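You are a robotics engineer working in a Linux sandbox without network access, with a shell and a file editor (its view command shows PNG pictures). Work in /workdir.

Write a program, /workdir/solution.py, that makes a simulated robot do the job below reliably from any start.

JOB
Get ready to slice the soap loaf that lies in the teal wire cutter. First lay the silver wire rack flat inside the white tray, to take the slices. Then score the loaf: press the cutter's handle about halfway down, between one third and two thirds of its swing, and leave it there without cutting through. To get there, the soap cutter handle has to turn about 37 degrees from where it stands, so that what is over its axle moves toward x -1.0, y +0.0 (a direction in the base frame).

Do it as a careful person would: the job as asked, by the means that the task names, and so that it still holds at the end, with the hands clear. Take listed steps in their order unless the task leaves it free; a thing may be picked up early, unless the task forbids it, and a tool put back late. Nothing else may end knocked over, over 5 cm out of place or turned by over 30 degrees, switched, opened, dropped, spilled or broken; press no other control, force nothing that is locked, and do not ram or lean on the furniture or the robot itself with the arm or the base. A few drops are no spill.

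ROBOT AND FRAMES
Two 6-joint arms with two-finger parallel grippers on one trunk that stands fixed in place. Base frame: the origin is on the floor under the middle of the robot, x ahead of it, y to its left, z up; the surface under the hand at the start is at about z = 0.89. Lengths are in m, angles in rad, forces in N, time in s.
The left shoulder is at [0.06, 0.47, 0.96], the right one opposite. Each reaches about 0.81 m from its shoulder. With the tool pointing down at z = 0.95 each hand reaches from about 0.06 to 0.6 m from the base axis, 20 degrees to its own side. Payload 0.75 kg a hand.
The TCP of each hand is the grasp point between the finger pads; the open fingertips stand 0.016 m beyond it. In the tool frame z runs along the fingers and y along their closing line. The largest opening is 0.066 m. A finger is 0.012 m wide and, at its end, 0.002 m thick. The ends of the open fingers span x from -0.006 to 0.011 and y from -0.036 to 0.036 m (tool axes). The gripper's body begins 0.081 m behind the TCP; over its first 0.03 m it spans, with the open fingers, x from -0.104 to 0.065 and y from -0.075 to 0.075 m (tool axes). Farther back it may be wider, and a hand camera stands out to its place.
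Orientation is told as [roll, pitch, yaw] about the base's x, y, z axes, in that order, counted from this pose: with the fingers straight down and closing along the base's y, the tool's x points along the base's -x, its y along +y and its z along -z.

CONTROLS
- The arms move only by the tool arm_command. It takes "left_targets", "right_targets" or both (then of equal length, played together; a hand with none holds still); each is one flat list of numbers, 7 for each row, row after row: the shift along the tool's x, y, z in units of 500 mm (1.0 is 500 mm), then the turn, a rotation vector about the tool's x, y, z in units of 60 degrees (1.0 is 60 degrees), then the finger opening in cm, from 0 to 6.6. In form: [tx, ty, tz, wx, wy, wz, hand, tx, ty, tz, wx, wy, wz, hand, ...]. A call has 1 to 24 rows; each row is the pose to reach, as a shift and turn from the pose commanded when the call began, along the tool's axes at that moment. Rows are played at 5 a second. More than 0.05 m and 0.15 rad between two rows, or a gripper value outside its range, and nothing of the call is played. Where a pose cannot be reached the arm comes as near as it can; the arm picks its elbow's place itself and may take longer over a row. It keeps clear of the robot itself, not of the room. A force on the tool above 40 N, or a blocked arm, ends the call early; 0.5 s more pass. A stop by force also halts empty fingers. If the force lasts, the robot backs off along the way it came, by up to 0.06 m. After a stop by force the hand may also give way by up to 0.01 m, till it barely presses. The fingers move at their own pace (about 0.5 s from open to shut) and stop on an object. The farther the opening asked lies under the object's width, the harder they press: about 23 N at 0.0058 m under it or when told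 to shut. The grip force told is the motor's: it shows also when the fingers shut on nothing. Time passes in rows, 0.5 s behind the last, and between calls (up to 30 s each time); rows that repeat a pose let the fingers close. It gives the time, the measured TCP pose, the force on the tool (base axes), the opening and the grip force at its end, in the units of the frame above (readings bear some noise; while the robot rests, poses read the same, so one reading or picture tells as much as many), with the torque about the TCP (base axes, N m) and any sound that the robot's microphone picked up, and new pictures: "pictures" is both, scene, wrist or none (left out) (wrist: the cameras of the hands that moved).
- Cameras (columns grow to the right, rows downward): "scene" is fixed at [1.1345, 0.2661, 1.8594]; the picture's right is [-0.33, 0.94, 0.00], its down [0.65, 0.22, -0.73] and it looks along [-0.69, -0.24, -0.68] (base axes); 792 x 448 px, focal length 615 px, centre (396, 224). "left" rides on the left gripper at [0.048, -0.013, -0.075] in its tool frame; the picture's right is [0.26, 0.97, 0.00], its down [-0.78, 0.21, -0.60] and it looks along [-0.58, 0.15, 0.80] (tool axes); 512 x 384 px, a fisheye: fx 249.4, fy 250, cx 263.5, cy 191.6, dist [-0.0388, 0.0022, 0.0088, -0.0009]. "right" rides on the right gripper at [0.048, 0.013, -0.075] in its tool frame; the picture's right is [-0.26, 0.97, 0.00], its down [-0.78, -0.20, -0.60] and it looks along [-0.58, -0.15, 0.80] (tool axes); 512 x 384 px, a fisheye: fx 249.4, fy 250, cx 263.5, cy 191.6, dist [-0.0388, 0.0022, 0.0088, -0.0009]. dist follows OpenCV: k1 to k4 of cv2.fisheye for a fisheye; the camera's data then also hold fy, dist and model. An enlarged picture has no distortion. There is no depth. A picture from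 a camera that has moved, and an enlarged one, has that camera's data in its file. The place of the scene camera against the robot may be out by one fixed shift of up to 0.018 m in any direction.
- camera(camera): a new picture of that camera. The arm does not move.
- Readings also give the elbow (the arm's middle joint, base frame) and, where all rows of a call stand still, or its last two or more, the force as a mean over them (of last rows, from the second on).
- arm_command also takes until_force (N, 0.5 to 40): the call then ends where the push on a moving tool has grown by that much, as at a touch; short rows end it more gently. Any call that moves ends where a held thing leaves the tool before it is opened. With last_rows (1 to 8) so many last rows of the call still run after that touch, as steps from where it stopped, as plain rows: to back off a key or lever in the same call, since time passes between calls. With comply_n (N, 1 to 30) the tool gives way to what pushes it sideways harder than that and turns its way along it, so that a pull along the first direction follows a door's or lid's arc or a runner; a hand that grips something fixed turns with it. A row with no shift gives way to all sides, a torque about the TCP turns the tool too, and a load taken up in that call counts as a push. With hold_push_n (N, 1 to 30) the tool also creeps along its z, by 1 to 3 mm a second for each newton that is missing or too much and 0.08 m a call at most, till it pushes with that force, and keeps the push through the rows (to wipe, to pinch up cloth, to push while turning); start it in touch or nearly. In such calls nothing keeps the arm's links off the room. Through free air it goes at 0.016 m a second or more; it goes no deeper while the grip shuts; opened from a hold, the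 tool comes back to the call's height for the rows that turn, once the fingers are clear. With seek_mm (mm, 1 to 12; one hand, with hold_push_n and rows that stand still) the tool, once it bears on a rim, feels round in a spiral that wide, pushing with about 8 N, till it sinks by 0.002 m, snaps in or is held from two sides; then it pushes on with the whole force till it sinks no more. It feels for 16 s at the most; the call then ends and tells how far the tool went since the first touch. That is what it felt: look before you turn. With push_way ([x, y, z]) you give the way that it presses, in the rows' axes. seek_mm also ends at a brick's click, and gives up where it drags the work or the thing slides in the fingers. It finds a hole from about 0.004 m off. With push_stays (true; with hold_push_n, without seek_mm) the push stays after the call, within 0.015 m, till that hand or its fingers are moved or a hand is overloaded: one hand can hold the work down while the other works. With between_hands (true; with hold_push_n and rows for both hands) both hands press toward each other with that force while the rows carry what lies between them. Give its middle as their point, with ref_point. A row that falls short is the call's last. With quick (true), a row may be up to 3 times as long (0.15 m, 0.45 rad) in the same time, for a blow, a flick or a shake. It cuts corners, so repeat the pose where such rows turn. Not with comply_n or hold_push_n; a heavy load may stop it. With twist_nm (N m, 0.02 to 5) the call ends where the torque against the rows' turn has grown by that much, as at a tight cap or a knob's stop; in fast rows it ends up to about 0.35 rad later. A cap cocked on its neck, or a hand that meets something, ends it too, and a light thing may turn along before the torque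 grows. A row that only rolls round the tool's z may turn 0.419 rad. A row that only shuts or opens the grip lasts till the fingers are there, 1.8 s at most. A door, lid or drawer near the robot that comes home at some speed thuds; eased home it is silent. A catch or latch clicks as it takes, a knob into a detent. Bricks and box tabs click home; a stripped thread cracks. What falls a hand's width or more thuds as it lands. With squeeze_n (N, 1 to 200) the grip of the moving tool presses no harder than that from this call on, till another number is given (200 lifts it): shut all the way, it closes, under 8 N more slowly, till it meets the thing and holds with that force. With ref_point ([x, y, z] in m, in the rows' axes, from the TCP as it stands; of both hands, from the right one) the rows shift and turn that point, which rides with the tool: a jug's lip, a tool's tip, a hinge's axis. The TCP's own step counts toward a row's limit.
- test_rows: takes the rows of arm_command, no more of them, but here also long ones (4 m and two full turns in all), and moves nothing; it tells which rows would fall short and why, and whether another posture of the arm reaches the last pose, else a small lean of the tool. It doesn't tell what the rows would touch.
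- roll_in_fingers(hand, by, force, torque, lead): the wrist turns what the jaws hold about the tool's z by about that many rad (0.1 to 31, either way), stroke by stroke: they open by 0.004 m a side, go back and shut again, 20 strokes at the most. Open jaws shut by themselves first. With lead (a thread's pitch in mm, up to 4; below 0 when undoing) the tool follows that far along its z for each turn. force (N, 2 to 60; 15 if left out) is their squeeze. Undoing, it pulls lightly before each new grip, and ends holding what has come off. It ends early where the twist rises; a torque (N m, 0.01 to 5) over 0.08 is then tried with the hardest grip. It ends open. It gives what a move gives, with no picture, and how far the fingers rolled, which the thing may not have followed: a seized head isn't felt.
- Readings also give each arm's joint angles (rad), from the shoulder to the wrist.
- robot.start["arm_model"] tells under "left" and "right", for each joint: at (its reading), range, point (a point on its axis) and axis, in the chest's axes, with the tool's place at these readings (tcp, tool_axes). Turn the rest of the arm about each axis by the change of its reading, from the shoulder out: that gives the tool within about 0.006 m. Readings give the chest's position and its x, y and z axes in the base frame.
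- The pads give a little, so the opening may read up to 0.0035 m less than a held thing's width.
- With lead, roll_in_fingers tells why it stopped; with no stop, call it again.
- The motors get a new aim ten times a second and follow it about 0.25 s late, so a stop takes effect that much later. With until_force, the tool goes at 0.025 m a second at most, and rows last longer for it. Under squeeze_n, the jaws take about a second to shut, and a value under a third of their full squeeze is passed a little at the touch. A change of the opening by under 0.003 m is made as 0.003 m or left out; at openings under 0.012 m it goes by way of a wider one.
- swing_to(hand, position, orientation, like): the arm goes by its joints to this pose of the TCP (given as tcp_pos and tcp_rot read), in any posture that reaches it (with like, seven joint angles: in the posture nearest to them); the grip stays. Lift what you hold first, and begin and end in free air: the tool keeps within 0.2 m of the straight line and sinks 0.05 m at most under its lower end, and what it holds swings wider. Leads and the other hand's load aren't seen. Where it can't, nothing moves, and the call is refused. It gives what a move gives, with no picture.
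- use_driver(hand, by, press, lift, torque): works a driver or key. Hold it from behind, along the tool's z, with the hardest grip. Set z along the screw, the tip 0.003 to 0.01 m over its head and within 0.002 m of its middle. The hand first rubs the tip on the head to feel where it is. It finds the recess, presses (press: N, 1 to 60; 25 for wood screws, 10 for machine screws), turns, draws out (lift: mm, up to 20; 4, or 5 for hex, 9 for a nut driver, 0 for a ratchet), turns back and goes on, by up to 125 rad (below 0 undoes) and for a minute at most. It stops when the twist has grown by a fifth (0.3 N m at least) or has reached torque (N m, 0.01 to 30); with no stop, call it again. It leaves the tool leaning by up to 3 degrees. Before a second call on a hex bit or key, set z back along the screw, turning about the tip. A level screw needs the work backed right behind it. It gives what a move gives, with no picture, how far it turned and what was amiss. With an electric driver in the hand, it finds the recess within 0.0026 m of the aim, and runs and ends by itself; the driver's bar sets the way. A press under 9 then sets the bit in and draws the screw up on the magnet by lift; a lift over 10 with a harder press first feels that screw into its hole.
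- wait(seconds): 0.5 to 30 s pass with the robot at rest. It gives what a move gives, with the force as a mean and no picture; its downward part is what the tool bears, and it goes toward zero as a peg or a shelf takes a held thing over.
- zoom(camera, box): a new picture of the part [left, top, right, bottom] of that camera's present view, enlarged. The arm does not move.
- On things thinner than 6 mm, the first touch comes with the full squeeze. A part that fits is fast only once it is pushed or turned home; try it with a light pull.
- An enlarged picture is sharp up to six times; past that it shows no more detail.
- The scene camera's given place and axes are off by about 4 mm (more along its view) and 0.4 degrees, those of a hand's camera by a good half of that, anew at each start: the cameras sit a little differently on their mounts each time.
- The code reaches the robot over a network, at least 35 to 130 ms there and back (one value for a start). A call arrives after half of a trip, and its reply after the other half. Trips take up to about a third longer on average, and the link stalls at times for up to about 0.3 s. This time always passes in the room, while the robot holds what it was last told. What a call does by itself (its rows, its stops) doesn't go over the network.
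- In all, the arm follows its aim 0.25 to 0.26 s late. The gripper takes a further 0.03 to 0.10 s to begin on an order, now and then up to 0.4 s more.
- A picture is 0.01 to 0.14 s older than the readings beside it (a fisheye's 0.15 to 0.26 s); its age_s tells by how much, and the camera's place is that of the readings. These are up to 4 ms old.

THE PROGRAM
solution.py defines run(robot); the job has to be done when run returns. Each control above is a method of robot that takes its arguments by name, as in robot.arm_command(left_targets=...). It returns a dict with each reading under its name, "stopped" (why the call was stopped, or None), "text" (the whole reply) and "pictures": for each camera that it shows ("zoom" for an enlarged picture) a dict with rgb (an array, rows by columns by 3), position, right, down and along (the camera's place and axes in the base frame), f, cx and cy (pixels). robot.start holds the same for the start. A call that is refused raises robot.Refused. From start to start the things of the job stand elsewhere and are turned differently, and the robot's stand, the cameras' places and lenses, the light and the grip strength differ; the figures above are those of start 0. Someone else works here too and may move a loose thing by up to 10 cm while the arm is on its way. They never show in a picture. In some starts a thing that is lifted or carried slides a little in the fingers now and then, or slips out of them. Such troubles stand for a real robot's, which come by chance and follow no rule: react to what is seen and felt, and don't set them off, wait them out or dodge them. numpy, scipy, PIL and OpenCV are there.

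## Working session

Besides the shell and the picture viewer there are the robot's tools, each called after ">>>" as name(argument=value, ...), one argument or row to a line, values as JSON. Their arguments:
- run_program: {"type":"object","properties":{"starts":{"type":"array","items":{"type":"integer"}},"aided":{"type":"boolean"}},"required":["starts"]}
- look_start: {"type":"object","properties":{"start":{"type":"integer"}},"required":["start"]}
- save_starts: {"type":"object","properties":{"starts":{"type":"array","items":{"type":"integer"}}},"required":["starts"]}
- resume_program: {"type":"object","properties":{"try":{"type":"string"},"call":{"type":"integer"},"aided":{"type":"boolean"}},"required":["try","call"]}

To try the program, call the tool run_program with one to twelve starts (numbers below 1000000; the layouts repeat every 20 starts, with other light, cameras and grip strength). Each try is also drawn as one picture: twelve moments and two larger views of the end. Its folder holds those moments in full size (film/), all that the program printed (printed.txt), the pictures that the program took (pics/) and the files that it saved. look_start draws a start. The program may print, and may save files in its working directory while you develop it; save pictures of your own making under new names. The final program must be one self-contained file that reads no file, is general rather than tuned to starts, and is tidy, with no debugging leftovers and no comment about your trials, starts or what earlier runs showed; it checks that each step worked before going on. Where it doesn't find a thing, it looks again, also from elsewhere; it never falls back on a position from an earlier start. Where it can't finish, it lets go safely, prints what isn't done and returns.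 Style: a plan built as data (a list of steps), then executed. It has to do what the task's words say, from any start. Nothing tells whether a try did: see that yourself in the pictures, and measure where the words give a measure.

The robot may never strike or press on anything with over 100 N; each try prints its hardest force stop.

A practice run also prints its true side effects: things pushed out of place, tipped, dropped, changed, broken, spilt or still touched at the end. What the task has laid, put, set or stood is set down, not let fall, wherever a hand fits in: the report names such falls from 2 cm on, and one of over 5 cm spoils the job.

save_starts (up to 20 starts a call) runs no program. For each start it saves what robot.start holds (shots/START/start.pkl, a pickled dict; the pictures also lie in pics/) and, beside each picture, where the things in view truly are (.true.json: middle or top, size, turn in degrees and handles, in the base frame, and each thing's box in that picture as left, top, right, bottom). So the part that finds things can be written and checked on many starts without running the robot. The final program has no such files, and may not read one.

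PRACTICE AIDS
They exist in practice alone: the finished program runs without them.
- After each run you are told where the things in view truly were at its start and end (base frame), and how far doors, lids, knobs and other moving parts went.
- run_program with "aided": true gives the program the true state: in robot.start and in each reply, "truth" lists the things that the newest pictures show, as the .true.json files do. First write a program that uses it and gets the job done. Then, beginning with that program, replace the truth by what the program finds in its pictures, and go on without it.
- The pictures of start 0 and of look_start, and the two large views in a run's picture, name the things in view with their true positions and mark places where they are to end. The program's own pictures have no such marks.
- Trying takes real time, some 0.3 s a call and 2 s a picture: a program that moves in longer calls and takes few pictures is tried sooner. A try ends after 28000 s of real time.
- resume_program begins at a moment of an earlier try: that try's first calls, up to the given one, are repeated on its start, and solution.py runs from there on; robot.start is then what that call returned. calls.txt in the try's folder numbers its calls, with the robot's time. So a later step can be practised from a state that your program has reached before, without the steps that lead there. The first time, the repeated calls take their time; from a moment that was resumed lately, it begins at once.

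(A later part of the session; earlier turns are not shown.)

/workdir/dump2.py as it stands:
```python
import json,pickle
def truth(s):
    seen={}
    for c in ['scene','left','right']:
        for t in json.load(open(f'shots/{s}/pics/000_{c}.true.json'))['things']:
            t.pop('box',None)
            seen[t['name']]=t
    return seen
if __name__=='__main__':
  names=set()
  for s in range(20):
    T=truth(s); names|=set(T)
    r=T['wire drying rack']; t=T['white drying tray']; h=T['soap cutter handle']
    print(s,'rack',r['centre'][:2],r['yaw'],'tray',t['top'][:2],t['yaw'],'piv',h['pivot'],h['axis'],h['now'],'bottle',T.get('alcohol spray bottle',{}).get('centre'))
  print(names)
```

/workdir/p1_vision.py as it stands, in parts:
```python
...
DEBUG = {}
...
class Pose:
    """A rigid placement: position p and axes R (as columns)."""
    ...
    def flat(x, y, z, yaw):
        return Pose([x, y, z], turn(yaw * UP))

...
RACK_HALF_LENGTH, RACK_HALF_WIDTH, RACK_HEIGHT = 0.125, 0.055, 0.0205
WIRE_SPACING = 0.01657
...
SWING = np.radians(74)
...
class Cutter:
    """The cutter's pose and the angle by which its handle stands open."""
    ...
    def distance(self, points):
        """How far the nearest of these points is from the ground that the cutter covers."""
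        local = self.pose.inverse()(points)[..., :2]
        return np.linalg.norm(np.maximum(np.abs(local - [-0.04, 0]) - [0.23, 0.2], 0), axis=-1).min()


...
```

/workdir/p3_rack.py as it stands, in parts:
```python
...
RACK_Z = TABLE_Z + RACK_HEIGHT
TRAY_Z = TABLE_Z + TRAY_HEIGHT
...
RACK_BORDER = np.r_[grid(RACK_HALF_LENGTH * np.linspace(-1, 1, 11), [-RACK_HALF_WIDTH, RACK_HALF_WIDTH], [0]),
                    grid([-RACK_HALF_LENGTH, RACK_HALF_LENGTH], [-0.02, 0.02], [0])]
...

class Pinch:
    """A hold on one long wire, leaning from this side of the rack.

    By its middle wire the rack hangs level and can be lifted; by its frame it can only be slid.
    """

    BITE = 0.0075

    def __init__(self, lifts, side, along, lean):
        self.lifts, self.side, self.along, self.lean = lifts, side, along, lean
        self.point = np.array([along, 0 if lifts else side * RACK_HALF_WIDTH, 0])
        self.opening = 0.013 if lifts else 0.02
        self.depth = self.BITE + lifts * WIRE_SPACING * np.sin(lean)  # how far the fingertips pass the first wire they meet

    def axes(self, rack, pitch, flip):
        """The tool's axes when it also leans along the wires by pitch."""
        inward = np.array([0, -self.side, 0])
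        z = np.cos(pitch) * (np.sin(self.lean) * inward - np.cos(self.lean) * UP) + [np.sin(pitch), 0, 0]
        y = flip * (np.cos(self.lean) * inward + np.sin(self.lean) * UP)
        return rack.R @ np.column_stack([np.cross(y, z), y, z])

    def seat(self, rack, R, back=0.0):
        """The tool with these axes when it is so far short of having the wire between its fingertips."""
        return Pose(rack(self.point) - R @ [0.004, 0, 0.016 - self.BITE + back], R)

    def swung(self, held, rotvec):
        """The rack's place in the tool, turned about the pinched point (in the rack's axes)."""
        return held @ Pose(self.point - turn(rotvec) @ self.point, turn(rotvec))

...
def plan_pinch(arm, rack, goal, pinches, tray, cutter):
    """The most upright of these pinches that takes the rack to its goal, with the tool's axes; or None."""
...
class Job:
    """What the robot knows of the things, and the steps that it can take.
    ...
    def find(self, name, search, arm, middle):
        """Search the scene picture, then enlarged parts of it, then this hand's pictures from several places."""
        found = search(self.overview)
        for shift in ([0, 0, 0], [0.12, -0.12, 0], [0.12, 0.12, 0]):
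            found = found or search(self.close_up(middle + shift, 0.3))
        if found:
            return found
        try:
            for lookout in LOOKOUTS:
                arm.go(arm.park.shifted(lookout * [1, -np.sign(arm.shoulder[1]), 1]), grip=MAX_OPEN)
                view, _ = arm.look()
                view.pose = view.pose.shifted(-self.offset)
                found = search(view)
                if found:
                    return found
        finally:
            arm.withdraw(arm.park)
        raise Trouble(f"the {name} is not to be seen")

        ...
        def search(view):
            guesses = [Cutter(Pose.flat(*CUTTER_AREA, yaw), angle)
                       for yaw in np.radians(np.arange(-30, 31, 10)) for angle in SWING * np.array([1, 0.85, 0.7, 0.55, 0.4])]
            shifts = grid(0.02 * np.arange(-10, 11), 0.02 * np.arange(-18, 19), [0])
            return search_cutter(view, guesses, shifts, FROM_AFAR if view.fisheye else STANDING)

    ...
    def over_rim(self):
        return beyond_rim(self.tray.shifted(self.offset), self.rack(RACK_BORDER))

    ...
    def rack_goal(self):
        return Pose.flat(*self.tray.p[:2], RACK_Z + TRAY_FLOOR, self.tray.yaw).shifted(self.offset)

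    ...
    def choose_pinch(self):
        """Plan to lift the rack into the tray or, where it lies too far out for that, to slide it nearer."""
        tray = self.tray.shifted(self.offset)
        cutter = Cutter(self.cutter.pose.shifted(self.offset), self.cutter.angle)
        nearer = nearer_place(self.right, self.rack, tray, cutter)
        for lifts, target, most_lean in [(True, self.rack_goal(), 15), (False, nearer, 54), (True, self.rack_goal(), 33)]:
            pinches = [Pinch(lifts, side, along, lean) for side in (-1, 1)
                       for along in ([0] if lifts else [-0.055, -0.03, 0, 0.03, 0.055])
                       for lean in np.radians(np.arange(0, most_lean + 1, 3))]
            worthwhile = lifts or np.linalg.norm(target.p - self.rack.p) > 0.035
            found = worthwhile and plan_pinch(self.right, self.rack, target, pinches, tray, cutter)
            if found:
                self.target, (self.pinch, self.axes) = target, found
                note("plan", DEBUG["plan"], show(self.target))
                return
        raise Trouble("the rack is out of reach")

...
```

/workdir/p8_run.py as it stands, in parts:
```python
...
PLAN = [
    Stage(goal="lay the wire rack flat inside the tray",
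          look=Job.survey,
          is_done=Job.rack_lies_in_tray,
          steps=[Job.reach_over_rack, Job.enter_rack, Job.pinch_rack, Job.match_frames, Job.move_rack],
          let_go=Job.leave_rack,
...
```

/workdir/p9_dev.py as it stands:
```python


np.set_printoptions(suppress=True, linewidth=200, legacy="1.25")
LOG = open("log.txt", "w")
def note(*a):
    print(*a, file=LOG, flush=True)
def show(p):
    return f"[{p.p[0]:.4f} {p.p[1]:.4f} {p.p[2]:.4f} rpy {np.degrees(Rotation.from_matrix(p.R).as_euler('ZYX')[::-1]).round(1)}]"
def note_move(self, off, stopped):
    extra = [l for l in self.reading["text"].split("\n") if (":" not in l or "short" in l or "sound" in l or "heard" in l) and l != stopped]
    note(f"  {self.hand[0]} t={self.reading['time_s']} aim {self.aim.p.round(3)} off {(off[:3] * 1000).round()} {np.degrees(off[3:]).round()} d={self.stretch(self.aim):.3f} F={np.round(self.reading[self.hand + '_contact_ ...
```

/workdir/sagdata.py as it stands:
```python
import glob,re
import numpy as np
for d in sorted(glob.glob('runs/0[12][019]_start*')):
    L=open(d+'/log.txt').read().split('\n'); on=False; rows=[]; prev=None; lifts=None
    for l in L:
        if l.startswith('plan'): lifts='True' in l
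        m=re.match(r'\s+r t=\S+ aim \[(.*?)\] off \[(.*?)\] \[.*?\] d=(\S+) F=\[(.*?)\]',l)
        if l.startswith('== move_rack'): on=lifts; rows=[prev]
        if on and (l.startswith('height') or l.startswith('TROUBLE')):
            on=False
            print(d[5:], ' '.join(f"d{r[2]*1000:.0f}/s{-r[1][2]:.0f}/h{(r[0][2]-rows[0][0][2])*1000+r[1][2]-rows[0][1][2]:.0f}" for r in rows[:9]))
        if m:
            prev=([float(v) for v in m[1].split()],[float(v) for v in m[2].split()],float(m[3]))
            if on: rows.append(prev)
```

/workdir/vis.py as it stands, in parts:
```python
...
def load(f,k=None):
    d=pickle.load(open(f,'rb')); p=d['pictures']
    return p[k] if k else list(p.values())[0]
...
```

>>> resume_program(
  try="012_start13",
  call=1,
)

```text
start 13: the program ran to its end; ended at 113 s after 75 calls; force stops 0; side effects: none; picture: runs/019_start13/film.png
truly, at the start (base frame, m): wire drying rack middle [0.684, -0.299, 0.901], turned -22.0 degrees; white drying tray top [0.39, -0.3, 0.894], turned 90.0 degrees; soap cutter handle middle [0.636, 0.1, 1.049], turned to 74.0 degrees (shut 0.0, open 74.0); alcohol spray bottle trigger middle [0.38, -0.609, 1.07], turned to -0.0 degrees (shut 0.0, open 20.0); soap loaf middle [0.442, 0.504, 0.939], turned -166.0 degrees; alcohol spray bottle middle [0.38, -0.64, 1.002], turned -90.0 degrees; soap loaf middle [0.471, 0.411, 0.939], turned -166.0 degrees; drying tray middle [0.39, -0.3, 0.901], turned 90.0 degrees; tenth wire peg middle [0.559, 0.22, 1.138], turned to -0.0 degrees (shut 0.0, open 360.0); scrap tub middle [0.4, 0.74, 0.93], turned 93.0 degrees; seventh wire peg middle [0.559, 0.134, 1.138], turned to -0.0 degrees (shut 0.0, open 360.0); sixth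 wire peg middle [0.559, 0.105, 1.138], turned to 0.0 degrees (shut 0.0, open 360.0)
truly, at the end (base frame, m): wire drying rack middle [0.391, -0.31, 0.905], turned -92.0 degrees; white drying tray top [0.39, -0.3, 0.894], turned 90.0 degrees; soap cutter handle middle [0.636, 0.1, 1.049], turned to 74.0 degrees (shut 0.0, open 74.0); alcohol spray bottle trigger middle [0.38, -0.609, 1.07], turned to -0.0 degrees (shut 0.0, open 20.0); soap loaf middle [0.442, 0.504, 0.939], turned -166.0 degrees; soap loaf middle [0.471, 0.411, 0.939], turned -166.0 degrees; alcohol spray bottle middle [0.38, -0.64, 1.002], turned -90.0 degrees; drying tray middle [0.39, -0.3, 0.901], turned 90.0 degrees; tenth wire peg middle [0.559, 0.22, 1.138], turned to -0.0 degrees (shut 0.0, open 360.0); scrap tub middle [0.4, 0.74, 0.93], turned 93.0 degrees; seventh wire peg middle [0.559, 0.134, 1.138], turned to -0.0 degrees (shut 0.0, open 360.0); sixth wire peg middle [0.559, 0.105, 1.138], turned to 0.0 degrees (shut 0.0, open 360.0)
truly, parts that move: soap cutter handle turns from 0 (shut) to 74 (open) degrees: 74 at the start, 74 to 74 on the way, 74 at the end; alcohol spray bottle trigger turns from 0 (shut) to 20 (open) degrees: -0 at the start, -0 to -0 on the way, -0 at the end; tenth wire peg turns from 0 (shut) to 360 (open) degrees: -0 at the start, -0 to -0 on the way, -0 at the end; seventh wire peg turns from 0 (shut) to 360 (open) degrees: -0 at the start, -0 to -0 on the way, -0 at the end; sixth wire peg turns from 0 (shut) to 360 (open) degrees: 0 at the start, 0 to 0 on the way, 0 at the end; first wire peg turns from 0 (shut) to 360 (open) degrees: 0 at the start, 0 to 0 on the way, 0 at the end; fifth wire peg turns from 0 (shut) to 360 (open) degrees: 0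 at the start, 0 to 0 on the way, 0 at the end; kitchen scale tare button slides from 0 (shut) to 2 (open) mm: -0 at the start, -0 to -0 on the way, -0 at the end
Trouble: dropped for the test
Trouble: the wire is sliding out of the fingers
Done: lay the wire rack flat inside the tray
```

>>> resume_program(
  try="011_start4",
  call=1,
)

```text
start 4: the program ran to its end; ended at 201 s after 117 calls; force stops 0; side effects: none; picture: runs/020_start4/film.png
truly, at the start (base frame, m): wire drying rack middle [0.669, -0.308, 0.901], turned 84.0 degrees; white drying tray top [0.4, -0.337, 0.894], turned -108.0 degrees; soap cutter handle middle [0.636, 0.1, 1.049], turned to 74.0 degrees (shut 0.0, open 74.0); soap loaf middle [0.442, 0.504, 0.939], turned -166.0 degrees; alcohol spray bottle middle [0.38, -0.64, 1.002], turned -90.0 degrees; soap loaf middle [0.471, 0.411, 0.939], turned -166.0 degrees; drying tray middle [0.4, -0.337, 0.901], turned -108.0 degrees; scrap tub middle [0.4, 0.74, 0.93], turned 93.0 degrees; ninth wire peg middle [0.559, 0.191, 1.138], turned to 0.0 degrees (shut 0.0, open 360.0); sixth wire peg middle [0.559, 0.105, 1.138], turned to 0.0 degrees (shut 0.0, open 360.0)
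truly, at the end (base frame, m): wire drying rack middle [0.403, -0.342, 0.905], turned 76.0 degrees; white drying tray top [0.399, -0.337, 0.894], turned -107.0 degrees; soap cutter handle middle [0.636, 0.1, 1.049], turned to 74.0 degrees (shut 0.0, open 74.0); alcohol spray bottle trigger middle [0.38, -0.609, 1.07], turned to -0.0 degrees (shut 0.0, open 20.0); soap loaf middle [0.442, 0.504, 0.939], turned -166.0 degrees; soap loaf middle [0.471, 0.411, 0.939], turned -166.0 degrees; alcohol spray bottle middle [0.38, -0.64, 1.002], turned -90.0 degrees; drying tray middle [0.399, -0.337, 0.901], turned -107.0 degrees; scrap tub middle [0.4, 0.74, 0.93], turned 93.0 degrees; ninth wire peg middle [0.559, 0.191, 1.138], turned to 0.0 degrees (shut 0.0, open 360.0); sixth wire peg middle [0.559, 0.105, 1.138], turned to 0.0 degrees (shut 0.0, open 360.0)
truly, parts that move: soap cutter handle turns from 0 (shut) to 74 (open) degrees: 74 at the start, 74 to 74 on the way, 74 at the end; ninth wire peg turns from 0 (shut) to 360 (open) degrees: 0 at the start, 0 to 0 on the way, 0 at the end; sixth wire peg turns from 0 (shut) to 360 (open) degrees: 0 at the start, 0 to 0 on the way, 0 at the end; alcohol spray bottle trigger turns from 0 (shut) to 20 (open) degrees: -0 at the start, -0 to -0 on the way, -0 at the end; kitchen scale tare button slides from 0 (shut) to 2 (open) mm: -0 at the start, -0 to -0 on the way, -0 at the end; first wire peg turns from 0 (shut) to 360 (open) degrees: 0 at the start, 0 to 0 on the way, 0 at the end
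Trouble: the right arm was stopped: stopped in row 5 (right hand): the held thing left the tool; the commanded pose is now the measured one
Trouble: dropped for the test
Trouble: the right arm was stopped: stopped in row 3 (right hand): the held thing left the tool; the commanded pose is now the measured one
Done: lay the wire rack flat inside the tray
```

>>> resume_program(
  try="011_start6",
  call=1,
)

```text
start 6: the program ran to its end; ended at 121 s after 75 calls; force stops 0; side effects: none; picture: runs/021_start6/film.png
truly, at the start (base frame, m): wire drying rack middle [0.661, -0.229, 0.901], turned -23.0 degrees; white drying tray top [0.383, -0.183, 0.894], turned 92.0 degrees; soap cutter handle middle [0.636, 0.25, 1.049], turned to 74.0 degrees (shut 0.0, open 74.0); alcohol spray bottle trigger middle [0.38, -0.459, 1.07], turned to -0.0 degrees (shut 0.0, open 20.0); alcohol spray bottle middle [0.38, -0.49, 1.002], turned -90.0 degrees; eleventh wire peg middle [0.559, 0.398, 1.138], turned to -0.0 degrees (shut 0.0, open 360.0); tenth wire peg middle [0.559, 0.37, 1.138], turned to -0.0 degrees (shut 0.0, open 360.0); ninth wire peg middle [0.559, 0.341, 1.138], turned to 0.0 degrees (shut 0.0, open 360.0); soap loaf middle [0.471, 0.561, 0.939], turned -166.0 degrees; eighth wire peg middle [0.559, 0.313, 1.138], turned to -0.0 degrees (shut 0.0, open 360.0); soap loaf middle [0.442, 0.654, 0.939], turned -166.0 degrees; seventh wire peg middle [0.559, 0.284, 1.138], turned to -0.0 degrees (shut 0.0, open 360.0); sixth wire peg middle [0.559, 0.255, 1.138], turned to 0.0 degrees (shut 0.0, open 360.0); soap loaf middle [0.519, 0.253, 0.954], turned 90.0 degrees; fourth wire peg middle [0.559, 0.198, 1.138], turned to -0.0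 degrees (shut 0.0, open 360.0); wire soap cutter middle [0.474, 0.25, 0.922], turned 90.0 degrees
truly, at the end (base frame, m): wire drying rack middle [0.389, -0.181, 0.905], turned -90.0 degrees; white drying tray top [0.383, -0.183, 0.894], turned 92.0 degrees; soap cutter handle middle [0.636, 0.25, 1.049], turned to 74.0 degrees (shut 0.0, open 74.0); alcohol spray bottle trigger middle [0.38, -0.459, 1.07], turned to -0.0 degrees (shut 0.0, open 20.0); alcohol spray bottle middle [0.38, -0.49, 1.002], turned -90.0 degrees; eleventh wire peg middle [0.559, 0.398, 1.138], turned to -0.0 degrees (shut 0.0, open 360.0); tenth wire peg middle [0.559, 0.37, 1.138], turned to -0.0 degrees (shut 0.0, open 360.0); ninth wire peg middle [0.559, 0.341, 1.138], turned to 0.0 degrees (shut 0.0, open 360.0); soap loaf middle [0.471, 0.561, 0.939], turned -166.0 degrees; eighth wire peg middle [0.559, 0.313, 1.138], turned to -0.0 degrees (shut 0.0, open 360.0); soap loaf middle [0.442, 0.654, 0.939], turned -166.0 degrees; seventh wire peg middle [0.559, 0.284, 1.138], turned to -0.0 degrees (shut 0.0, open 360.0); sixth wire peg middle [0.559, 0.255, 1.138], turned to 0.0 degrees (shut 0.0, open 360.0); soap loaf middle [0.519, 0.253, 0.954], turned 90.0 degrees; fourth wire peg middle [0.559, 0.198, 1.138], turned to -0.0 degrees (shut 0.0, open 360.0); wire soap cutter middle [0.474, 0.25, 0.922], turned 90.0 degrees
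truly, parts that move: soap cutter handle turns from 0 (shut) to 74 (open) degrees: 74 at the start, 74 to 74 on the way, 74 at the end; alcohol spray bottle trigger turns from 0 (shut) to 20 (open) degrees: -0 at the start, -0 to -0 on the way, -0 at the end; eleventh wire peg turns from 0 (shut) to 360 (open) degrees: -0 at the start, -0 to -0 on the way, -0 at the end; tenth wire peg turns from 0 (shut) to 360 (open) degrees: -0 at the start, -0 to -0 on the way, -0 at the end; ninth wire peg turns from 0 (shut) to 360 (open) degrees: 0 at the start, 0 to 0 on the way, 0 at the end; eighth wire peg turns from 0 (shut) to 360 (open) degrees: -0 at the start, -0 to -0 on the way, -0 at the end; seventh wire peg turns from 0 (shut) to 360 (open) degrees: -0 at the start, -0 to -0 on the way, -0 at the end; sixth wire peg turns from 0 (shut) to 360 (open) degrees: 0 at the start, 0 to 0 on the way, 0 at the end
Trouble: dropped for the test
Done: lay the wire rack flat inside the tray
```

```bash
cd /workdir && for n in 019 020 021; do python summ.py $n; done; grep -h "rack in scene\|MOVED" runs/019*/log.txt runs/020*/log.txt runs/021*/log.txt; sed -i 's/01\[123\]/0[12][019]/' sagdata.py; python sagdata.py | grep "^0\(19\|2\)"; grep -B14 -A12 "sliding out" runs/019_start13/log.txt | cut -c1-170;  grep -B8 -A3 "^TROUBLE.*row 3" runs/020_start4/log.txt | cut -c1-170
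```

```text
019_start13 rim0.315 
   [True,-1,0,21,12,1] n=5 w=0.0017 bite=8.8 off[2,11,0] z: 33 38 !!dropped for the test rim0.114 
   [True,-1,0,0,0,1] n=3 w=0.0017 bite=7.5 !!the wire is sliding out of the fingers h26 h4 h0 rim-0.032 end  74.8 (0.75, 0.94)
020_start4 rim0.209 
   [True,1,0,18,15,-1] n=3 w=0.0018 bite=6.8 off[2,-8,4] z: !!the right arm was stopped: stopped in row 5 (right hand): the held  rim0.167 
   [True,1,0,9,6,-1] n=3 w=0.0016 bite=7.3 off[1,-4,2] z: 33 !!dropped for the test rim0.114 
   [True,-1,0,0,0,1] n=3 w=0.0017 bite=8.3 off[-1,-7,0] z: 34 !!the right arm was stopped: stopped in row 3 (right hand): the held  rim0.092 
   [True,1,0,0,3,-1] n=4 w=0.0016 bite=5.8 h31 h7 h3 h0 rim-0.032 end  73.7 (0.83, 0.96)
021_start6 rim0.29 
   [True,-1,0,24,12,1] n=3 w=0.0015 bite=8.5 off[-20,-2,1] z: 37 35 !!dropped for the test rim0.113 
   [True,-1,0,0,0,-1] n=3 w=0.0015 bite=7.2 h32 h2 h0 rim-0.033 end  73.9 (0.69, 0.9)
rack in scene [0.6774 -0.3093 0.9104 rpy [ -0.8   0.4 -21.4]] (110.7, 118, 18.8, 22) beyond rim 0.315
rack in scene [0.5178 -0.3232 0.9146 rpy [ -0.5   7.1 -69.9]] (76.9, 118, 19.5, 22) beyond rim 0.114
rack in scene [0.3857 -0.3219 0.9144 rpy [  0.1  -0.4 -91.6]] (114.9, 118, 20.6, 22) beyond rim -0.032
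rack in scene [0.6672 -0.3018 0.9100 rpy [-3.5  1.5 84.4]] (112.7, 118, 20.9, 22) beyond rim 0.209
rack in scene [0.6238 -0.3089 0.9101 rpy [-3.5  1.3 85.4]] (111.2, 118, 20.9, 22) beyond rim 0.167
rack in scene [0.5851 -0.3242 0.9099 rpy [-1.4  2.  73. ]] (115.7, 118, 21.1, 22) beyond rim 0.114
rack in scene [0.5542 -0.3381 0.9106 rpy [14.8  0.2 72.4]] (114.8, 118, 21.4, 22) beyond rim 0.092
rack in scene [0.4054 -0.3355 0.9140 rpy [-2.1  2.5 76.7]] (114.0, 118, 18.8, 22) beyond rim -0.032
rack in scene [0.6770 -0.2234 0.9102 rpy [  2.4  -1.  -22.5]] (111.0, 118, 19.6, 22) beyond rim 0.29
rack in scene [0.5390 -0.1859 0.9122 rpy [  0.1   6.3 -66.2]] (110.2, 113, 18.7, 20) beyond rim 0.113
rack in scene [0.4110 -0.1753 0.9143 rpy [  1.    2.9 -92.6]] (108.5, 118, 13.9, 22) beyond rim -0.033
019_start13 d583/s-1/h0 d602/s3/h32 d594/s28/h29 d583/s26/h38 d569/s25/h37 d557/s22/h38 d545/s20/h37 d534/s19/h36 d534/s16/h39
019_start13 d534/s-4/h0 d543/s8/h17 d546/s11/h22 d527/s17/h24 d507/s15/h27 d486/s14/h26 d465/s11/h28 d444/s10/h26 d424/s9/h26
020_start4 d580/s-1/h0 d602/s24/h12 d602/s24/h36
020_start4 d578/s-5/h0 d602/s-0/h34 d582/s20/h35 d555/s18/h36 d555/s16/h38 d555/s15/h39
020_start4 d563/s-5/h0 d579/s-0/h34 d561/s19/h33 d538/s15/h37
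020_start4 d578/s4/h0 d556/s14/h26 d531/s12/h27 d506/s11/h26 d482/s9/h26 d461/s8/h24 d440/s6/h24 d419/s5/h24 d415/s5/h22
021_start6 d579/s2/h0 d602/s8/h29 d602/s15/h28 d602/s15/h35 d602/s13/h37 d602/s6/h41 d602/s15/h25 d602/s27/h23 d602/s28/h34
021_start6 d565/s-1/h0 d579/s3/h24 d566/s21/h24 d549/s19/h29 d531/s17/h28 d515/s15/h28 d499/s15/h26 d484/s14/h27
  r t=88.0 aim [ 0.541 -0.311  0.954] off [-0. -2. -8.] [-0.  1. -0.] d=0.543 F=[-14.  -5.  -6.] w=0.0017 
  r t=89.0 aim [ 0.541 -0.311  0.962] off [ -1.  -1. -11.] [-0.  1. -0.] d=0.546 F=[-13.  -5.  -7.] w=0.0017 
   hold [0.5374 -0.3034 0.9455 rpy [ -1.    1.7 -68.5]] (19.6, 20, 0.0, 0)
   slid [-0.  -0.5 -0. ] [-0.7  1.6  0.4] 0.0017
  r t=90.8 aim [ 0.516 -0.311  0.97 ] off [  2.  -1. -17.] [-1.  2. -0.] d=0.527 F=[24.  8.  1.] w=0.0017 
  r t=91.9 aim [ 0.49  -0.311  0.971] off [  2.  -0. -15.] [-1.  2.  0.] d=0.507 F=[22.  8.  2.] w=0.0017 
  r t=93.1 aim [ 0.464 -0.311  0.969] off [  2.  -0. -14.] [-1.  2. -0.] d=0.486 F=[21.  7.  1.] w=0.0017 
   hold [0.4662 -0.3017 0.9489 rpy [ -1.8  -0.2 -90.1]] (19.8, 20, 0.0, 0)
   slid [-0.1  0.1 -0.1] [-0.3  0.7 -0. ] 0.0017
  r t=94.9 aim [ 0.439 -0.311  0.968] off [  1.  -0. -11.] [-1.  2. -0.] d=0.465 F=[20.  8.  1.] w=0.0017 
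  r t=96.1 aim [ 0.414 -0.311  0.965] off [  2.   0. -10.] [-1.  2. -0.] d=0.444 F=[17.  7. -0.] w=0.0017 
  r t=97.2 aim [ 0.389 -0.311  0.964] off [ 2. -0. -9.] [-1.  1. -0.] d=0.424 F=[17.  8.  0.] w=0.0017 
   hold [0.3918 -0.3013 0.9423 rpy [ -2.1  -0.4 -90.3]] (20.0, 20, 0.0, 0)
   slid [ 0.7 -0.   6.3] [0.6 0.6 0. ] 0.0017
TROUBLE the wire is sliding out of the fingers
height 0.0258
  r t=99.8 aim [ 0.389 -0.311  0.929] off [ 1. -0.  4.] [ 0. -0. -0.] d=0.408 F=[2. 0. 6.] w=0.0017 
height 0.0042
  r t=100.8 aim [ 0.389 -0.311  0.924] off [2. 0. 5.] [ 0. -1. -0.] d=0.406 F=[1. 0. 6.] w=0.0017 
height -0.0002
  r t=101.7 aim [ 0.391 -0.311  0.929] off [-1. -1. -0.] [-0. -0. -0.] d=0.410 F=[-13.  -7.  -2.] w=0.0017 
  r t=103.7 aim [ 0.391 -0.311  0.929] off [-1. -0. -0.] [ 0. -0. -0.] d=0.410 F=[-0.  2.  0.] w=0.0095 
  r t=105.4 aim [ 0.391 -0.31   0.989] off [ -1.  -0. -12.] [-1.  2. -0.] d=0.438 F=[ 1. -1. -9.] w=0.0095 
  r t=110.8 aim [ 0.3   -0.47   1.194] off [ 6.  2. -2.] [-0.  0.  0.] d=0.496 F=[12.  1. 11.] w=0.0095 
  r t=111.5 aim [ 0.3   -0.47   1.194] off [ 5.  1. -2.] [-0.  1.  0.] d=0.496 F=[11.  1.  8.] w=0.0095 
cutter [0.5922 0.0852 0.9331 rpy [-0.1 -0.   0.4]] 74.8 (0.75, 0.94)
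tray [0.3813 -0.3114 0.9110 rpy [ 0.   0.  90.8]] [0.3832 -0.3152 0.9110 rpy [-0.  -0.  90.1]] ([9.4, 8.1, 14.8, 14.8], 0.96, 1.0, 0.14, 1.8)
== match_frames
offset [-0.0009 -0.0066  0.0001] [0.5863 -0.3241 0.9105 rpy [-0.   0.  72.9]] (76.9, 118, 14.7, 22)
== move_rack
  r t=126.6 aim [ 0.587 -0.326  0.953] off [-0. -0.  0.] [ 0. -0. -0.] d=0.579 F=[-26.  -7.  -8.] w=0.0016 
   hold [0.5850 -0.3298 0.9443 rpy [ 0.6 -0.5 73.4]] (21.8, 22, 0.0, 0)
   slid [-0.2 -0.3 -0.7] [-0.8 -0.2 -0.3] 0.0016
  r t=128.7 aim [ 0.562 -0.329  0.971] off [  0.  -0. -19.] [-0.  2.  0.] d=0.561 F=[28.  8.  3.] w=0.0016 
  r t=130.7 aim [ 0.537 -0.332  0.971] off [  1.   0. -15.] [-0.  1.  0.] d=0.538 F=[4. 1. 2.] w=0.0 stopped in row 3 (right hand): the held thing left the tool; the comm
TROUBLE the right arm was stopped: stopped in row 3 (right hand): the held thing left the tool; the commanded pose is now the measured one
  r t=132.2 aim [ 0.538 -0.332  0.956] off [ 0. -0. -0.] [0. 0. 0.] d=0.537 F=[4. 1. 2.] w=0.01 
  r t=134.2 aim [ 0.538 -0.332  1.016] off [-0. -0. -1.] [-0. -0. -0.] d=0.563 F=[-13.  -4.  -8.] w=0.01 
  r t=139.6 aim [ 0.301 -0.47   1.193] off [ 1. -1. -1.] [ 0. -0.  0.] d=0.496 F=[11.  0.  9.] w=0.01 
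```

```bash
cd /workdir && cat > t15.py <<'E'
import sys,pickle,time,types
src=''.join(open(f).read() for f in ['p1_vision.py','p2_arm.py','p3_rack.py','p8_run.py'])
exec(src)
def note(*a): pass
def show(p): return ''
from dump2 import truth
from multiprocessing import Pool
def one(s):
    st=pickle.load(open(f'shots/{s}/start.pkl','rb')); T=truth(s)
    job=Job(types.SimpleNamespace(start=st))
    R,Tr=T['wire drying rack'],T['white drying tray']
    job.tray=Pose.flat(*Tr['top'][:2],TRAY_Z,np.radians(Tr['yaw'])); job.cutter=Cutter(Pose.flat(*T['soap cutter handle']['pivot'],0),SWING)
    out=[]
    for a in np.arange(0,360,45):
        job.rack=Pose.flat(*(np.array(R['centre'][:2])+0.1*np.array([np.cos(np.radians(a)),np.sin(np.radians(a))])),RACK_Z,np.radians(R['yaw']))
        if job.over_rim().min()<0 or job.cutter.distance(job.rack(RACK_BORDER))==0: out.append('  ---   '); continue
        try:
            job.choose_pinch(); p=DEBUG['plan']; out.append(f"{'L' if p[0] else 'S'}{p[3]:3d}/{p[4]:2d} ")
        except Trouble: out.append('  OOR   ')
    return f"{s:2d} {R['centre'][0]:.2f} {R['centre'][1]:.2f} {R['yaw']:5.0f} "+''.join(out)
with Pool(4) as P:
    for l in P.map(one,range(20)): print(l)
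E
OMP_NUM_THREADS=1 python t15.py
```

```text
 0 0.65 -0.27   -99 S-18/24 S-21/21   ---     ---     ---   L  0/ 0 L -6/ 9 S -9/15 
 1 0.70 -0.25   -92 S-18/36   ---     ---     ---   L -3/ 6 L -6/ 6 S -6/ 9 S-18/27 
 2 0.68 -0.29   -82 S -3/33   ---     ---     ---     ---   L  0/ 0 S  0/ 3 S  0/24 
 3 0.64 -0.17    84 S 21/24   ---     ---     ---     ---   L  0/ 0 L  6/12 S 15/15 
 4 0.67 -0.31    84 S  9/30 S 18/24   ---     ---     ---   L  0/ 0 L  0/15 S  9/18 
 5 0.71 -0.15   -53   OOR     ---     ---     ---     ---   L 24/15 S  9/18 S  6/36 
 6 0.66 -0.23   -23 S 27/15 S 27/30 L 27/27   ---     ---     ---   L 15/ 9 L 39/15 
 7 0.65 -0.29   101 S  0/27   ---     ---     ---     ---     ---   L  0/12 S  0/18 
 8 0.65 -0.24  -126 S-24/12   ---     ---     ---     ---     ---   L-15/ 6 L-36/15 
 9 0.63 -0.32  -118 S-18/18 L-36/15   ---     ---     ---     ---   L -6/ 3 L-24/15 
10 0.59 -0.22   -96 S-12/15   ---     ---     ---     ---     ---   L  0/ 0 L-12/15 
11 0.66 -0.09  -176   OOR     ---     ---     ---     ---     ---   L-30/ 6   OOR   
12 0.65 -0.23   150 S-27/12   ---     ---     ---     ---     ---   L-15/ 6 L-36/15 
13 0.68 -0.30   -22 S 33/ 6 S 24/15 L 36/15   ---     ---     ---   L 21/ 3 L 39/15 
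14 0.61 -0.25  -104 S-18/15   ---     ---     ---     ---     ---   L  0/ 3 L-18/15 
15 0.70 -0.30   -48 S 18/30 S 15/30   ---     ---     ---     ---   L 24/12 S 21/18 
16 0.66 -0.36  -163 S-27/ 0 L-39/ 0 L-24/ 0   ---     ---     ---   L-12/ 3 L-30/ 9 
17 0.68 -0.22  -103 S-21/27   ---     ---     ---   L -6/ 3 L -6/ 3 L-15/15 S-21/21 
18 0.67 -0.22  -151 S-39/ 0   OOR   S-27/ 0   ---     ---     ---   L-21/ 0 S-24/ 0 
19 0.67 -0.29   -76 S  0/33   ---     ---     ---     ---   L  0/ 0 L  0/15 S  0/21 
```

```bash
cd /workdir && cp p3_rack.py p3_rack.bak && python - <<'E'
s=open('p3_rack.py').read()
old=s[s.index("class Pinch:"):s.index("    def axes(self, rack, pitch, flip):")]
new='''class Pinch:
    """A hold on the rack's middle wire or on its frame, so far along it, leaning from this side.

    Held at its very middle the rack hangs level and can be lifted; held elsewhere it can only be slid.
    """

    BITE = 0.0075

    def __init__(self, by_frame, side, along, lean):
        self.side, self.along, self.lean = side, along, lean
        self.point = np.array([along, side * RACK_HALF_WIDTH if by_frame else 0, 0])
        self.lifts = not self.point.any()
        self.opening = 0.02 if by_frame else 0.013
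        self.depth = self.BITE + (0 if by_frame else WIRE_SPACING * np.sin(lean))  # of the fingertips, past the first wire

    @staticmethod
    def all(by_frame, places, most_lean):
        return [Pinch(by_frame, side, along, lean) for side in (-1, 1) for along in places
                for lean in np.radians(np.arange(0, most_lean + 1, 3))]

'''
s=s.replace(old,new)
old=s[s.index("        for lifts, target, most_lean in"):s.index("            if found:\n                self.target")]
new='''        slides = Pinch.all(True, [-0.055, -0.03, 0, 0.03, 0.055], 54) + Pinch.all(False, [-0.095, 0.095], 21)
        if np.linalg.norm(nearer.p - self.rack.p) < 0.035:
            slides = []
        for pinches, target in [(Pinch.all(False, [0], 15), self.rack_goal()), (slides, nearer),
                                (Pinch.all(False, [0], 33), self.rack_goal())]:
            found = plan_pinch(self.right, self.rack, target, pinches, tray, cutter)
'''
s=s.replace(old,new)
open('p3_rack.py','w').write(s)
E
sed -i "s/{'L' if p\[0\] else 'S'}/{'L' if p[0] else 'E' if abs(p[2])>0.09 else 'S'}/" t15.py; OMP_NUM_THREADS=1 python t15.py; grep -h "rack in scene" runs/012_start1[12]/log.txt runs/013_start1[69]/log.txt runs/010_start1/log.txt | cut -c1-70
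```

```text
 0 0.65 -0.27   -99 S-18/24 S-21/21   ---     ---     ---   L  0/ 0 L -6/ 9 S -9/15 
 1 0.70 -0.25   -92 S-18/36   ---     ---     ---   L -3/ 6 L -6/ 6 S -6/ 9 S-18/27 
 2 0.68 -0.29   -82 S -3/33   ---     ---     ---     ---   L  0/ 0 S  0/ 3 S  0/24 
 3 0.64 -0.17    84 S 21/24   ---     ---     ---     ---   L  0/ 0 L  6/12 S 15/15 
 4 0.67 -0.31    84 S  9/30 S 18/24   ---     ---     ---   L  0/ 0 L  0/15 S  9/18 
 5 0.71 -0.15   -53   OOR     ---     ---     ---     ---   L 24/15 S  9/18 S  6/36 
 6 0.66 -0.23   -23 S 27/15 S 27/30 L 27/27   ---     ---     ---   L 15/ 9 L 39/15 
 7 0.65 -0.29   101 S  0/27   ---     ---     ---     ---     ---   L  0/12 S  0/18 
 8 0.65 -0.24  -126 S-24/12   ---     ---     ---     ---     ---   L-15/ 6 L-36/15 
 9 0.63 -0.32  -118 S-18/18 L-36/15   ---     ---     ---     ---   L -6/ 3 L-24/15 
10 0.59 -0.22   -96 S-12/15   ---     ---     ---     ---     ---   L  0/ 0 L-12/15 
11 0.66 -0.09  -176   OOR     ---     ---     ---     ---     ---   L-30/ 6 E-27/ 6 
12 0.65 -0.23   150 S-27/12   ---     ---     ---     ---     ---   L-15/ 6 L-36/15 
13 0.68 -0.30   -22 S 33/ 6 S 24/15 L 36/15   ---     ---     ---   L 21/ 3 L 39/15 
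14 0.61 -0.25  -104 S-18/15   ---     ---     ---     ---     ---   L  0/ 3 L-18/15 
15 0.70 -0.30   -48 S 18/30 S 15/30   ---     ---     ---     ---   L 24/12 S 21/18 
16 0.66 -0.36  -163 S-27/ 0 L-39/ 0 L-24/ 0   ---     ---     ---   L-12/ 3 L-30/ 9 
17 0.68 -0.22  -103 S-21/27   ---     ---     ---   L -6/ 3 L -6/ 3 L-15/15 S-21/21 
18 0.67 -0.22  -151 E-30/ 0 E-30/ 0 S-27/ 0   ---     ---     ---   L-21/ 0 S-24/ 0 
19 0.67 -0.29   -76 S  0/33   ---     ---     ---     ---   L  0/ 0 L  0/15 S  0/21 
rack in scene [0.6580 -0.0861 0.9104 rpy [  -1.5    0.6 -175.4]] (97.9
rack in scene [0.6759 -0.1477 0.9103 rpy [  -0.8    1.2 -172.2]] (113.
rack in scene [0.3938 -0.2034 0.9143 rpy [  0.7   1.2 -86.5]] (115.0, 
rack in scene [0.6539 -0.2343 0.9103 rpy [  0.6   1.  149.7]] (113.7, 
rack in scene [0.6365 -0.2958 0.9103 rpy [  1.2   0.8 151. ]] (112.9, 
rack in scene [0.3670 -0.3103 0.9142 rpy [-1.7  1.3 91.1]] (113.6, 118
rack in scene [0.6606 -0.3537 0.9103 rpy [  -2.2    0.9 -162.5]] (116.
rack in scene [0.7134 -0.3948 0.9103 rpy [  -2.6    1.  -161.8]] (116.
rack in scene [0.7033 -0.3880 0.9102 rpy [  -2.3    1.  -158.6]] (116.
rack in scene [0.3582 -0.3216 0.9141 rpy [  0.6   2.  -89.8]] (113.9, 
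rack in scene [0.6622 -0.2944 0.9105 rpy [ -0.2  -0.3 -75.6]] (101.1, 
rack in scene [0.5905 -0.2971 0.9105 rpy [ -0.2  -0.4 -92.2]] (101.8, 
rack in scene [0.6283 -0.3587 0.9104 rpy [ -0.1  -0.3 -92.1]] (115.7, 
rack in scene [0.3827 -0.3023 0.9145 rpy [  0.1  -0.4 -92.2]] (88.9, 1
rack in scene [0.7050 -0.2589 0.9101 rpy [  0.9  -2.2 -90.8]] (113.6, 
rack in scene [0.6197 -0.3171 0.9106 rpy [  0.9   0.7 -93.6]] (112.2, 
rack in scene [0.4054 -0.3098 0.9141 rpy [  1.   -1.6 -89.7]] (111.1, 
```

```bash
cd /workdir && cat > probe_end.py <<'E'

_run, _all, _slide = run, Pinch.all, Job.slide_rack
STATE = {"armed": True}
def only_ends(by_frame, places, most_lean):
    return _all(by_frame, places, most_lean) if not STATE["armed"] or 0.095 in places else []
def slide(self):
    STATE["armed"] = False
    _slide(self)
Pinch.all, Job.slide_rack = staticmethod(only_ends), slide
def run(robot):
    robot.start.update({k: v for k, v in robot.wait(seconds=0.5).items() if k != "pictures"})
    for hand in ("left", "right"):
        if hand not in robot.start.setdefault("pictures", {}):
            robot.start["pictures"][hand] = robot.camera(camera=hand)["pictures"][hand]
    del PLAN[1:]
    _run(robot)
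E
cat p1_vision.py p2_arm.py p3_rack.py p8_run.py p9_dev.py probe_end.py > solution.py
```

```text
(no output)
```

>>> resume_program(
  try="013_start18",
  call=1,
)

```text
start 18: the program ran to its end; ended at 131 s after 80 calls; force stops 0; side effects: none; picture: runs/022_start18/film.png
truly, at the start (base frame, m): wire drying rack middle [0.672, -0.217, 0.901], turned -151.0 degrees; white drying tray top [0.371, -0.223, 0.894], turned -98.0 degrees; soap cutter handle middle [0.636, 0.2, 1.049], turned to 74.0 degrees (shut 0.0, open 74.0); alcohol spray bottle trigger middle [0.38, -0.509, 1.07], turned to -0.0 degrees (shut 0.0, open 20.0); alcohol spray bottle middle [0.38, -0.54, 1.002], turned -90.0 degrees; soap loaf middle [0.471, 0.511, 0.939], turned -166.0 degrees; eleventh wire peg middle [0.559, 0.348, 1.138], turned to -0.0 degrees (shut 0.0, open 360.0); soap loaf middle [0.442, 0.604, 0.939], turned -166.0 degrees; tenth wire peg middle [0.559, 0.32, 1.138], turned to -0.0 degrees (shut 0.0, open 360.0); eighth wire peg middle [0.559, 0.263, 1.138], turned to -0.0 degrees (shut 0.0, open 360.0); seventh wire peg middle [0.559, 0.234, 1.138], turned to -0.0 degrees (shut 0.0, open 360.0); drying tray middle [0.371, -0.223, 0.901], turned -98.0 degrees; soap loaf middle [0.519, 0.203, 0.954], turned 90.0 degrees; fourth wire peg middle [0.559, 0.148, 1.138], turned to -0.0 degrees (shut 0.0, open 360.0); wire soap cutter middle [0.474, 0.2, 0.922], turned 90.0 degrees; third wire peg middle [0.559, 0.12, 1.138], turned to -0.0 degrees (shut 0.0, open 360.0)
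truly, at the end (base frame, m): wire drying rack middle [0.377, -0.222, 0.905], turned -100.0 degrees; white drying tray top [0.371, -0.223, 0.894], turned -98.0 degrees; soap cutter handle middle [0.636, 0.2, 1.049], turned to 74.0 degrees (shut 0.0, open 74.0); alcohol spray bottle trigger middle [0.38, -0.509, 1.07], turned to -0.0 degrees (shut 0.0, open 20.0); alcohol spray bottle middle [0.38, -0.54, 1.002], turned -90.0 degrees; soap loaf middle [0.471, 0.511, 0.939], turned -166.0 degrees; eleventh wire peg middle [0.559, 0.348, 1.138], turned to -0.0 degrees (shut 0.0, open 360.0); soap loaf middle [0.442, 0.604, 0.939], turned -166.0 degrees; tenth wire peg middle [0.559, 0.32, 1.138], turned to -0.0 degrees (shut 0.0, open 360.0); eighth wire peg middle [0.559, 0.263, 1.138], turned to -0.0 degrees (shut 0.0, open 360.0); seventh wire peg middle [0.559, 0.234, 1.138], turned to -0.0 degrees (shut 0.0, open 360.0); drying tray middle [0.371, -0.223, 0.901], turned -98.0 degrees; soap loaf middle [0.519, 0.203, 0.954], turned 90.0 degrees; fourth wire peg middle [0.559, 0.148, 1.138], turned to -0.0 degrees (shut 0.0, open 360.0); wire soap cutter middle [0.474, 0.2, 0.922], turned 90.0 degrees; third wire peg middle [0.559, 0.12, 1.138], turned to -0.0 degrees (shut 0.0, open 360.0)
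truly, parts that move: soap cutter handle turns from 0 (shut) to 74 (open) degrees: 74 at the start, 74 to 74 on the way, 74 at the end; alcohol spray bottle trigger turns from 0 (shut) to 20 (open) degrees: -0 at the start, -0 to -0 on the way, -0 at the end; eleventh wire peg turns from 0 (shut) to 360 (open) degrees: -0 at the start, -0 to -0 on the way, -0 at the end; tenth wire peg turns from 0 (shut) to 360 (open) degrees: -0 at the start, -0 to -0 on the way, -0 at the end; eighth wire peg turns from 0 (shut) to 360 (open) degrees: -0 at the start, -0 to -0 on the way, -0 at the end; seventh wire peg turns from 0 (shut) to 360 (open) degrees: -0 at the start, -0 to -0 on the way, -0 at the end; fourth wire peg turns from 0 (shut) to 360 (open) degrees: -0 at the start, -0 to -0 on the way, -0 at the end; third wire peg turns from 0 (shut) to 360 (open) degrees: -0 at the start, -0 to -0 on the way, -0 at the end
Done: lay the wire rack flat inside the tray
```

```bash
cd /workdir && python summ.py 022; cat > probe_look.py <<'E'

_run, _find = run, Job.find
def find(self, name, search, arm, middle):
    def blind(view):
        found = search(view) if view.fisheye else None
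        if view.fisheye: note("lookout", name, found is not None)
        return found
    return _find(self, name, blind, arm, middle)
Job.find = find
def run(robot):
    robot.start.update({k: v for k, v in robot.wait(seconds=0.5).items() if k != "pictures"})
    for hand in ("left", "right"):
        if hand not in robot.start.setdefault("pictures", {}):
            robot.start["pictures"][hand] = robot.camera(camera=hand)["pictures"][hand]
    _run(robot)
E
cat p1_vision.py p2_arm.py p3_rack.py p8_run.py p9_dev.py probe_look.py > solution.py
```

```text
022_start18 rim0.311 
   [False,-1,0.095,-6,0,-1] n=3 w=0.0015 bite=6.1 off[-12,5,-2] z: h18 h3 h0 rim0.191 
   [True,-1,0,-6,9,-1] n=4 w=0.0013 bite=9.6 off[-10,2,-2] z: 29 36 35 36 36 36 h33 h3 h0 rim-0.037 end  74.3 (0.67, 0.82)
```

>>> resume_program(
  try="012_start14",
  call=1,
)

```text
start 14: the program ran to its end; ended at 147 s after 110 calls; force stops 5, the hardest at 40 N; side effects: none; picture: runs/023_start14/film.png
truly, at the start (base frame, m): wire drying rack middle [0.61, -0.25, 0.901], turned -104.0 degrees; white drying tray top [0.369, -0.334, 0.894], turned -87.0 degrees; soap cutter handle middle [0.636, 0.1, 1.049], turned to 74.0 degrees (shut 0.0, open 74.0); alcohol spray bottle trigger middle [0.38, -0.609, 1.07], turned to -0.0 degrees (shut 0.0, open 20.0); soap loaf middle [0.442, 0.504, 0.939], turned -166.0 degrees; alcohol spray bottle middle [0.38, -0.64, 1.002], turned -90.0 degrees; soap loaf middle [0.471, 0.411, 0.939], turned -166.0 degrees; drying tray middle [0.369, -0.334, 0.901], turned -87.0 degrees; scrap tub middle [0.4, 0.74, 0.93], turned 93.0 degrees; seventh wire peg middle [0.559, 0.134, 1.138], turned to -0.0 degrees (shut 0.0, open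 360.0)
truly, at the end (base frame, m): wire drying rack middle [0.367, -0.333, 0.905], turned -89.0 degrees; white drying tray top [0.369, -0.334, 0.894], turned -86.0 degrees; soap cutter handle middle [0.556, 0.1, 1.047], turned to 36.7 degrees (shut 0.0, open 74.0); alcohol spray bottle trigger middle [0.38, -0.609, 1.07], turned to -0.0 degrees (shut 0.0, open 20.0); eleventh wire peg middle [0.442, 0.248, 1.071], turned to -0.0 degrees (shut 0.0, open 360.0); soap loaf middle [0.442, 0.504, 0.939], turned -166.0 degrees; alcohol spray bottle middle [0.38, -0.64, 1.002], turned -90.0 degrees; soap loaf middle [0.471, 0.411, 0.939], turned -166.0 degrees; tenth wire peg middle [0.442, 0.22, 1.071], turned to -0.0 degrees (shut 0.0, open 360.0); ninth wire peg middle [0.442, 0.191, 1.071], turned to 0.0 degrees (shut 0.0, open 360.0); drying tray middle [0.369, -0.334, 0.901], turned -86.0 degrees; eighth wire peg middle [0.442, 0.163, 1.071], turned to -0.0 degrees (shut 0.0, open 360.0); seventh wire peg middle [0.442, 0.134, 1.071], turned to -0.0 degrees (shut 0.0, open 360.0); scrap tub middle [0.4, 0.74, 0.93], turned 93.0 degrees; sixth wire peg middle [0.442, 0.106, 1.071], turned to 0.0 degrees (shut 0.0, open 360.0); fifth wire peg middle [0.442, 0.077, 1.071], turned to 0.0 degrees (shut 0.0, open 360.0)
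truly, parts that move: soap cutter handle turns from 0 (shut) to 74 (open) degrees: 74 at the start, 36.6 to 74.3 on the way, 36.7 at the end; alcohol spray bottle trigger turns from 0 (shut) to 20 (open) degrees: -0 at the start, -0 to -0 on the way, -0 at the end; seventh wire peg turns from 0 (shut) to 360 (open) degrees: -0 at the start, -0 to -0 on the way, -0 at the end; eleventh wire peg turns from 0 (shut) to 360 (open) degrees: -0 at the start, -0 to -0 on the way, -0 at the end; tenth wire peg turns from 0 (shut) to 360 (open) degrees: -0 at the start, -0 to -0 on the way, -0 at the end; ninth wire peg turns from 0 (shut) to 360 (open) degrees: 0 at the start, 0 to 0 on the way, 0 at the end; eighth wire peg turns from 0 (shut) to 360 (open) degrees: -0 at the start, -0 to -0 on the way, -0 at the end; sixth wire peg turns from 0 (shut) to 360 (open) degrees: 0 at the start, 0 to 0 on the way, 0 at the end
Done: lay the wire rack flat inside the tray
Trouble: the handle does not come down
Done: press the cutter's handle halfway down
```

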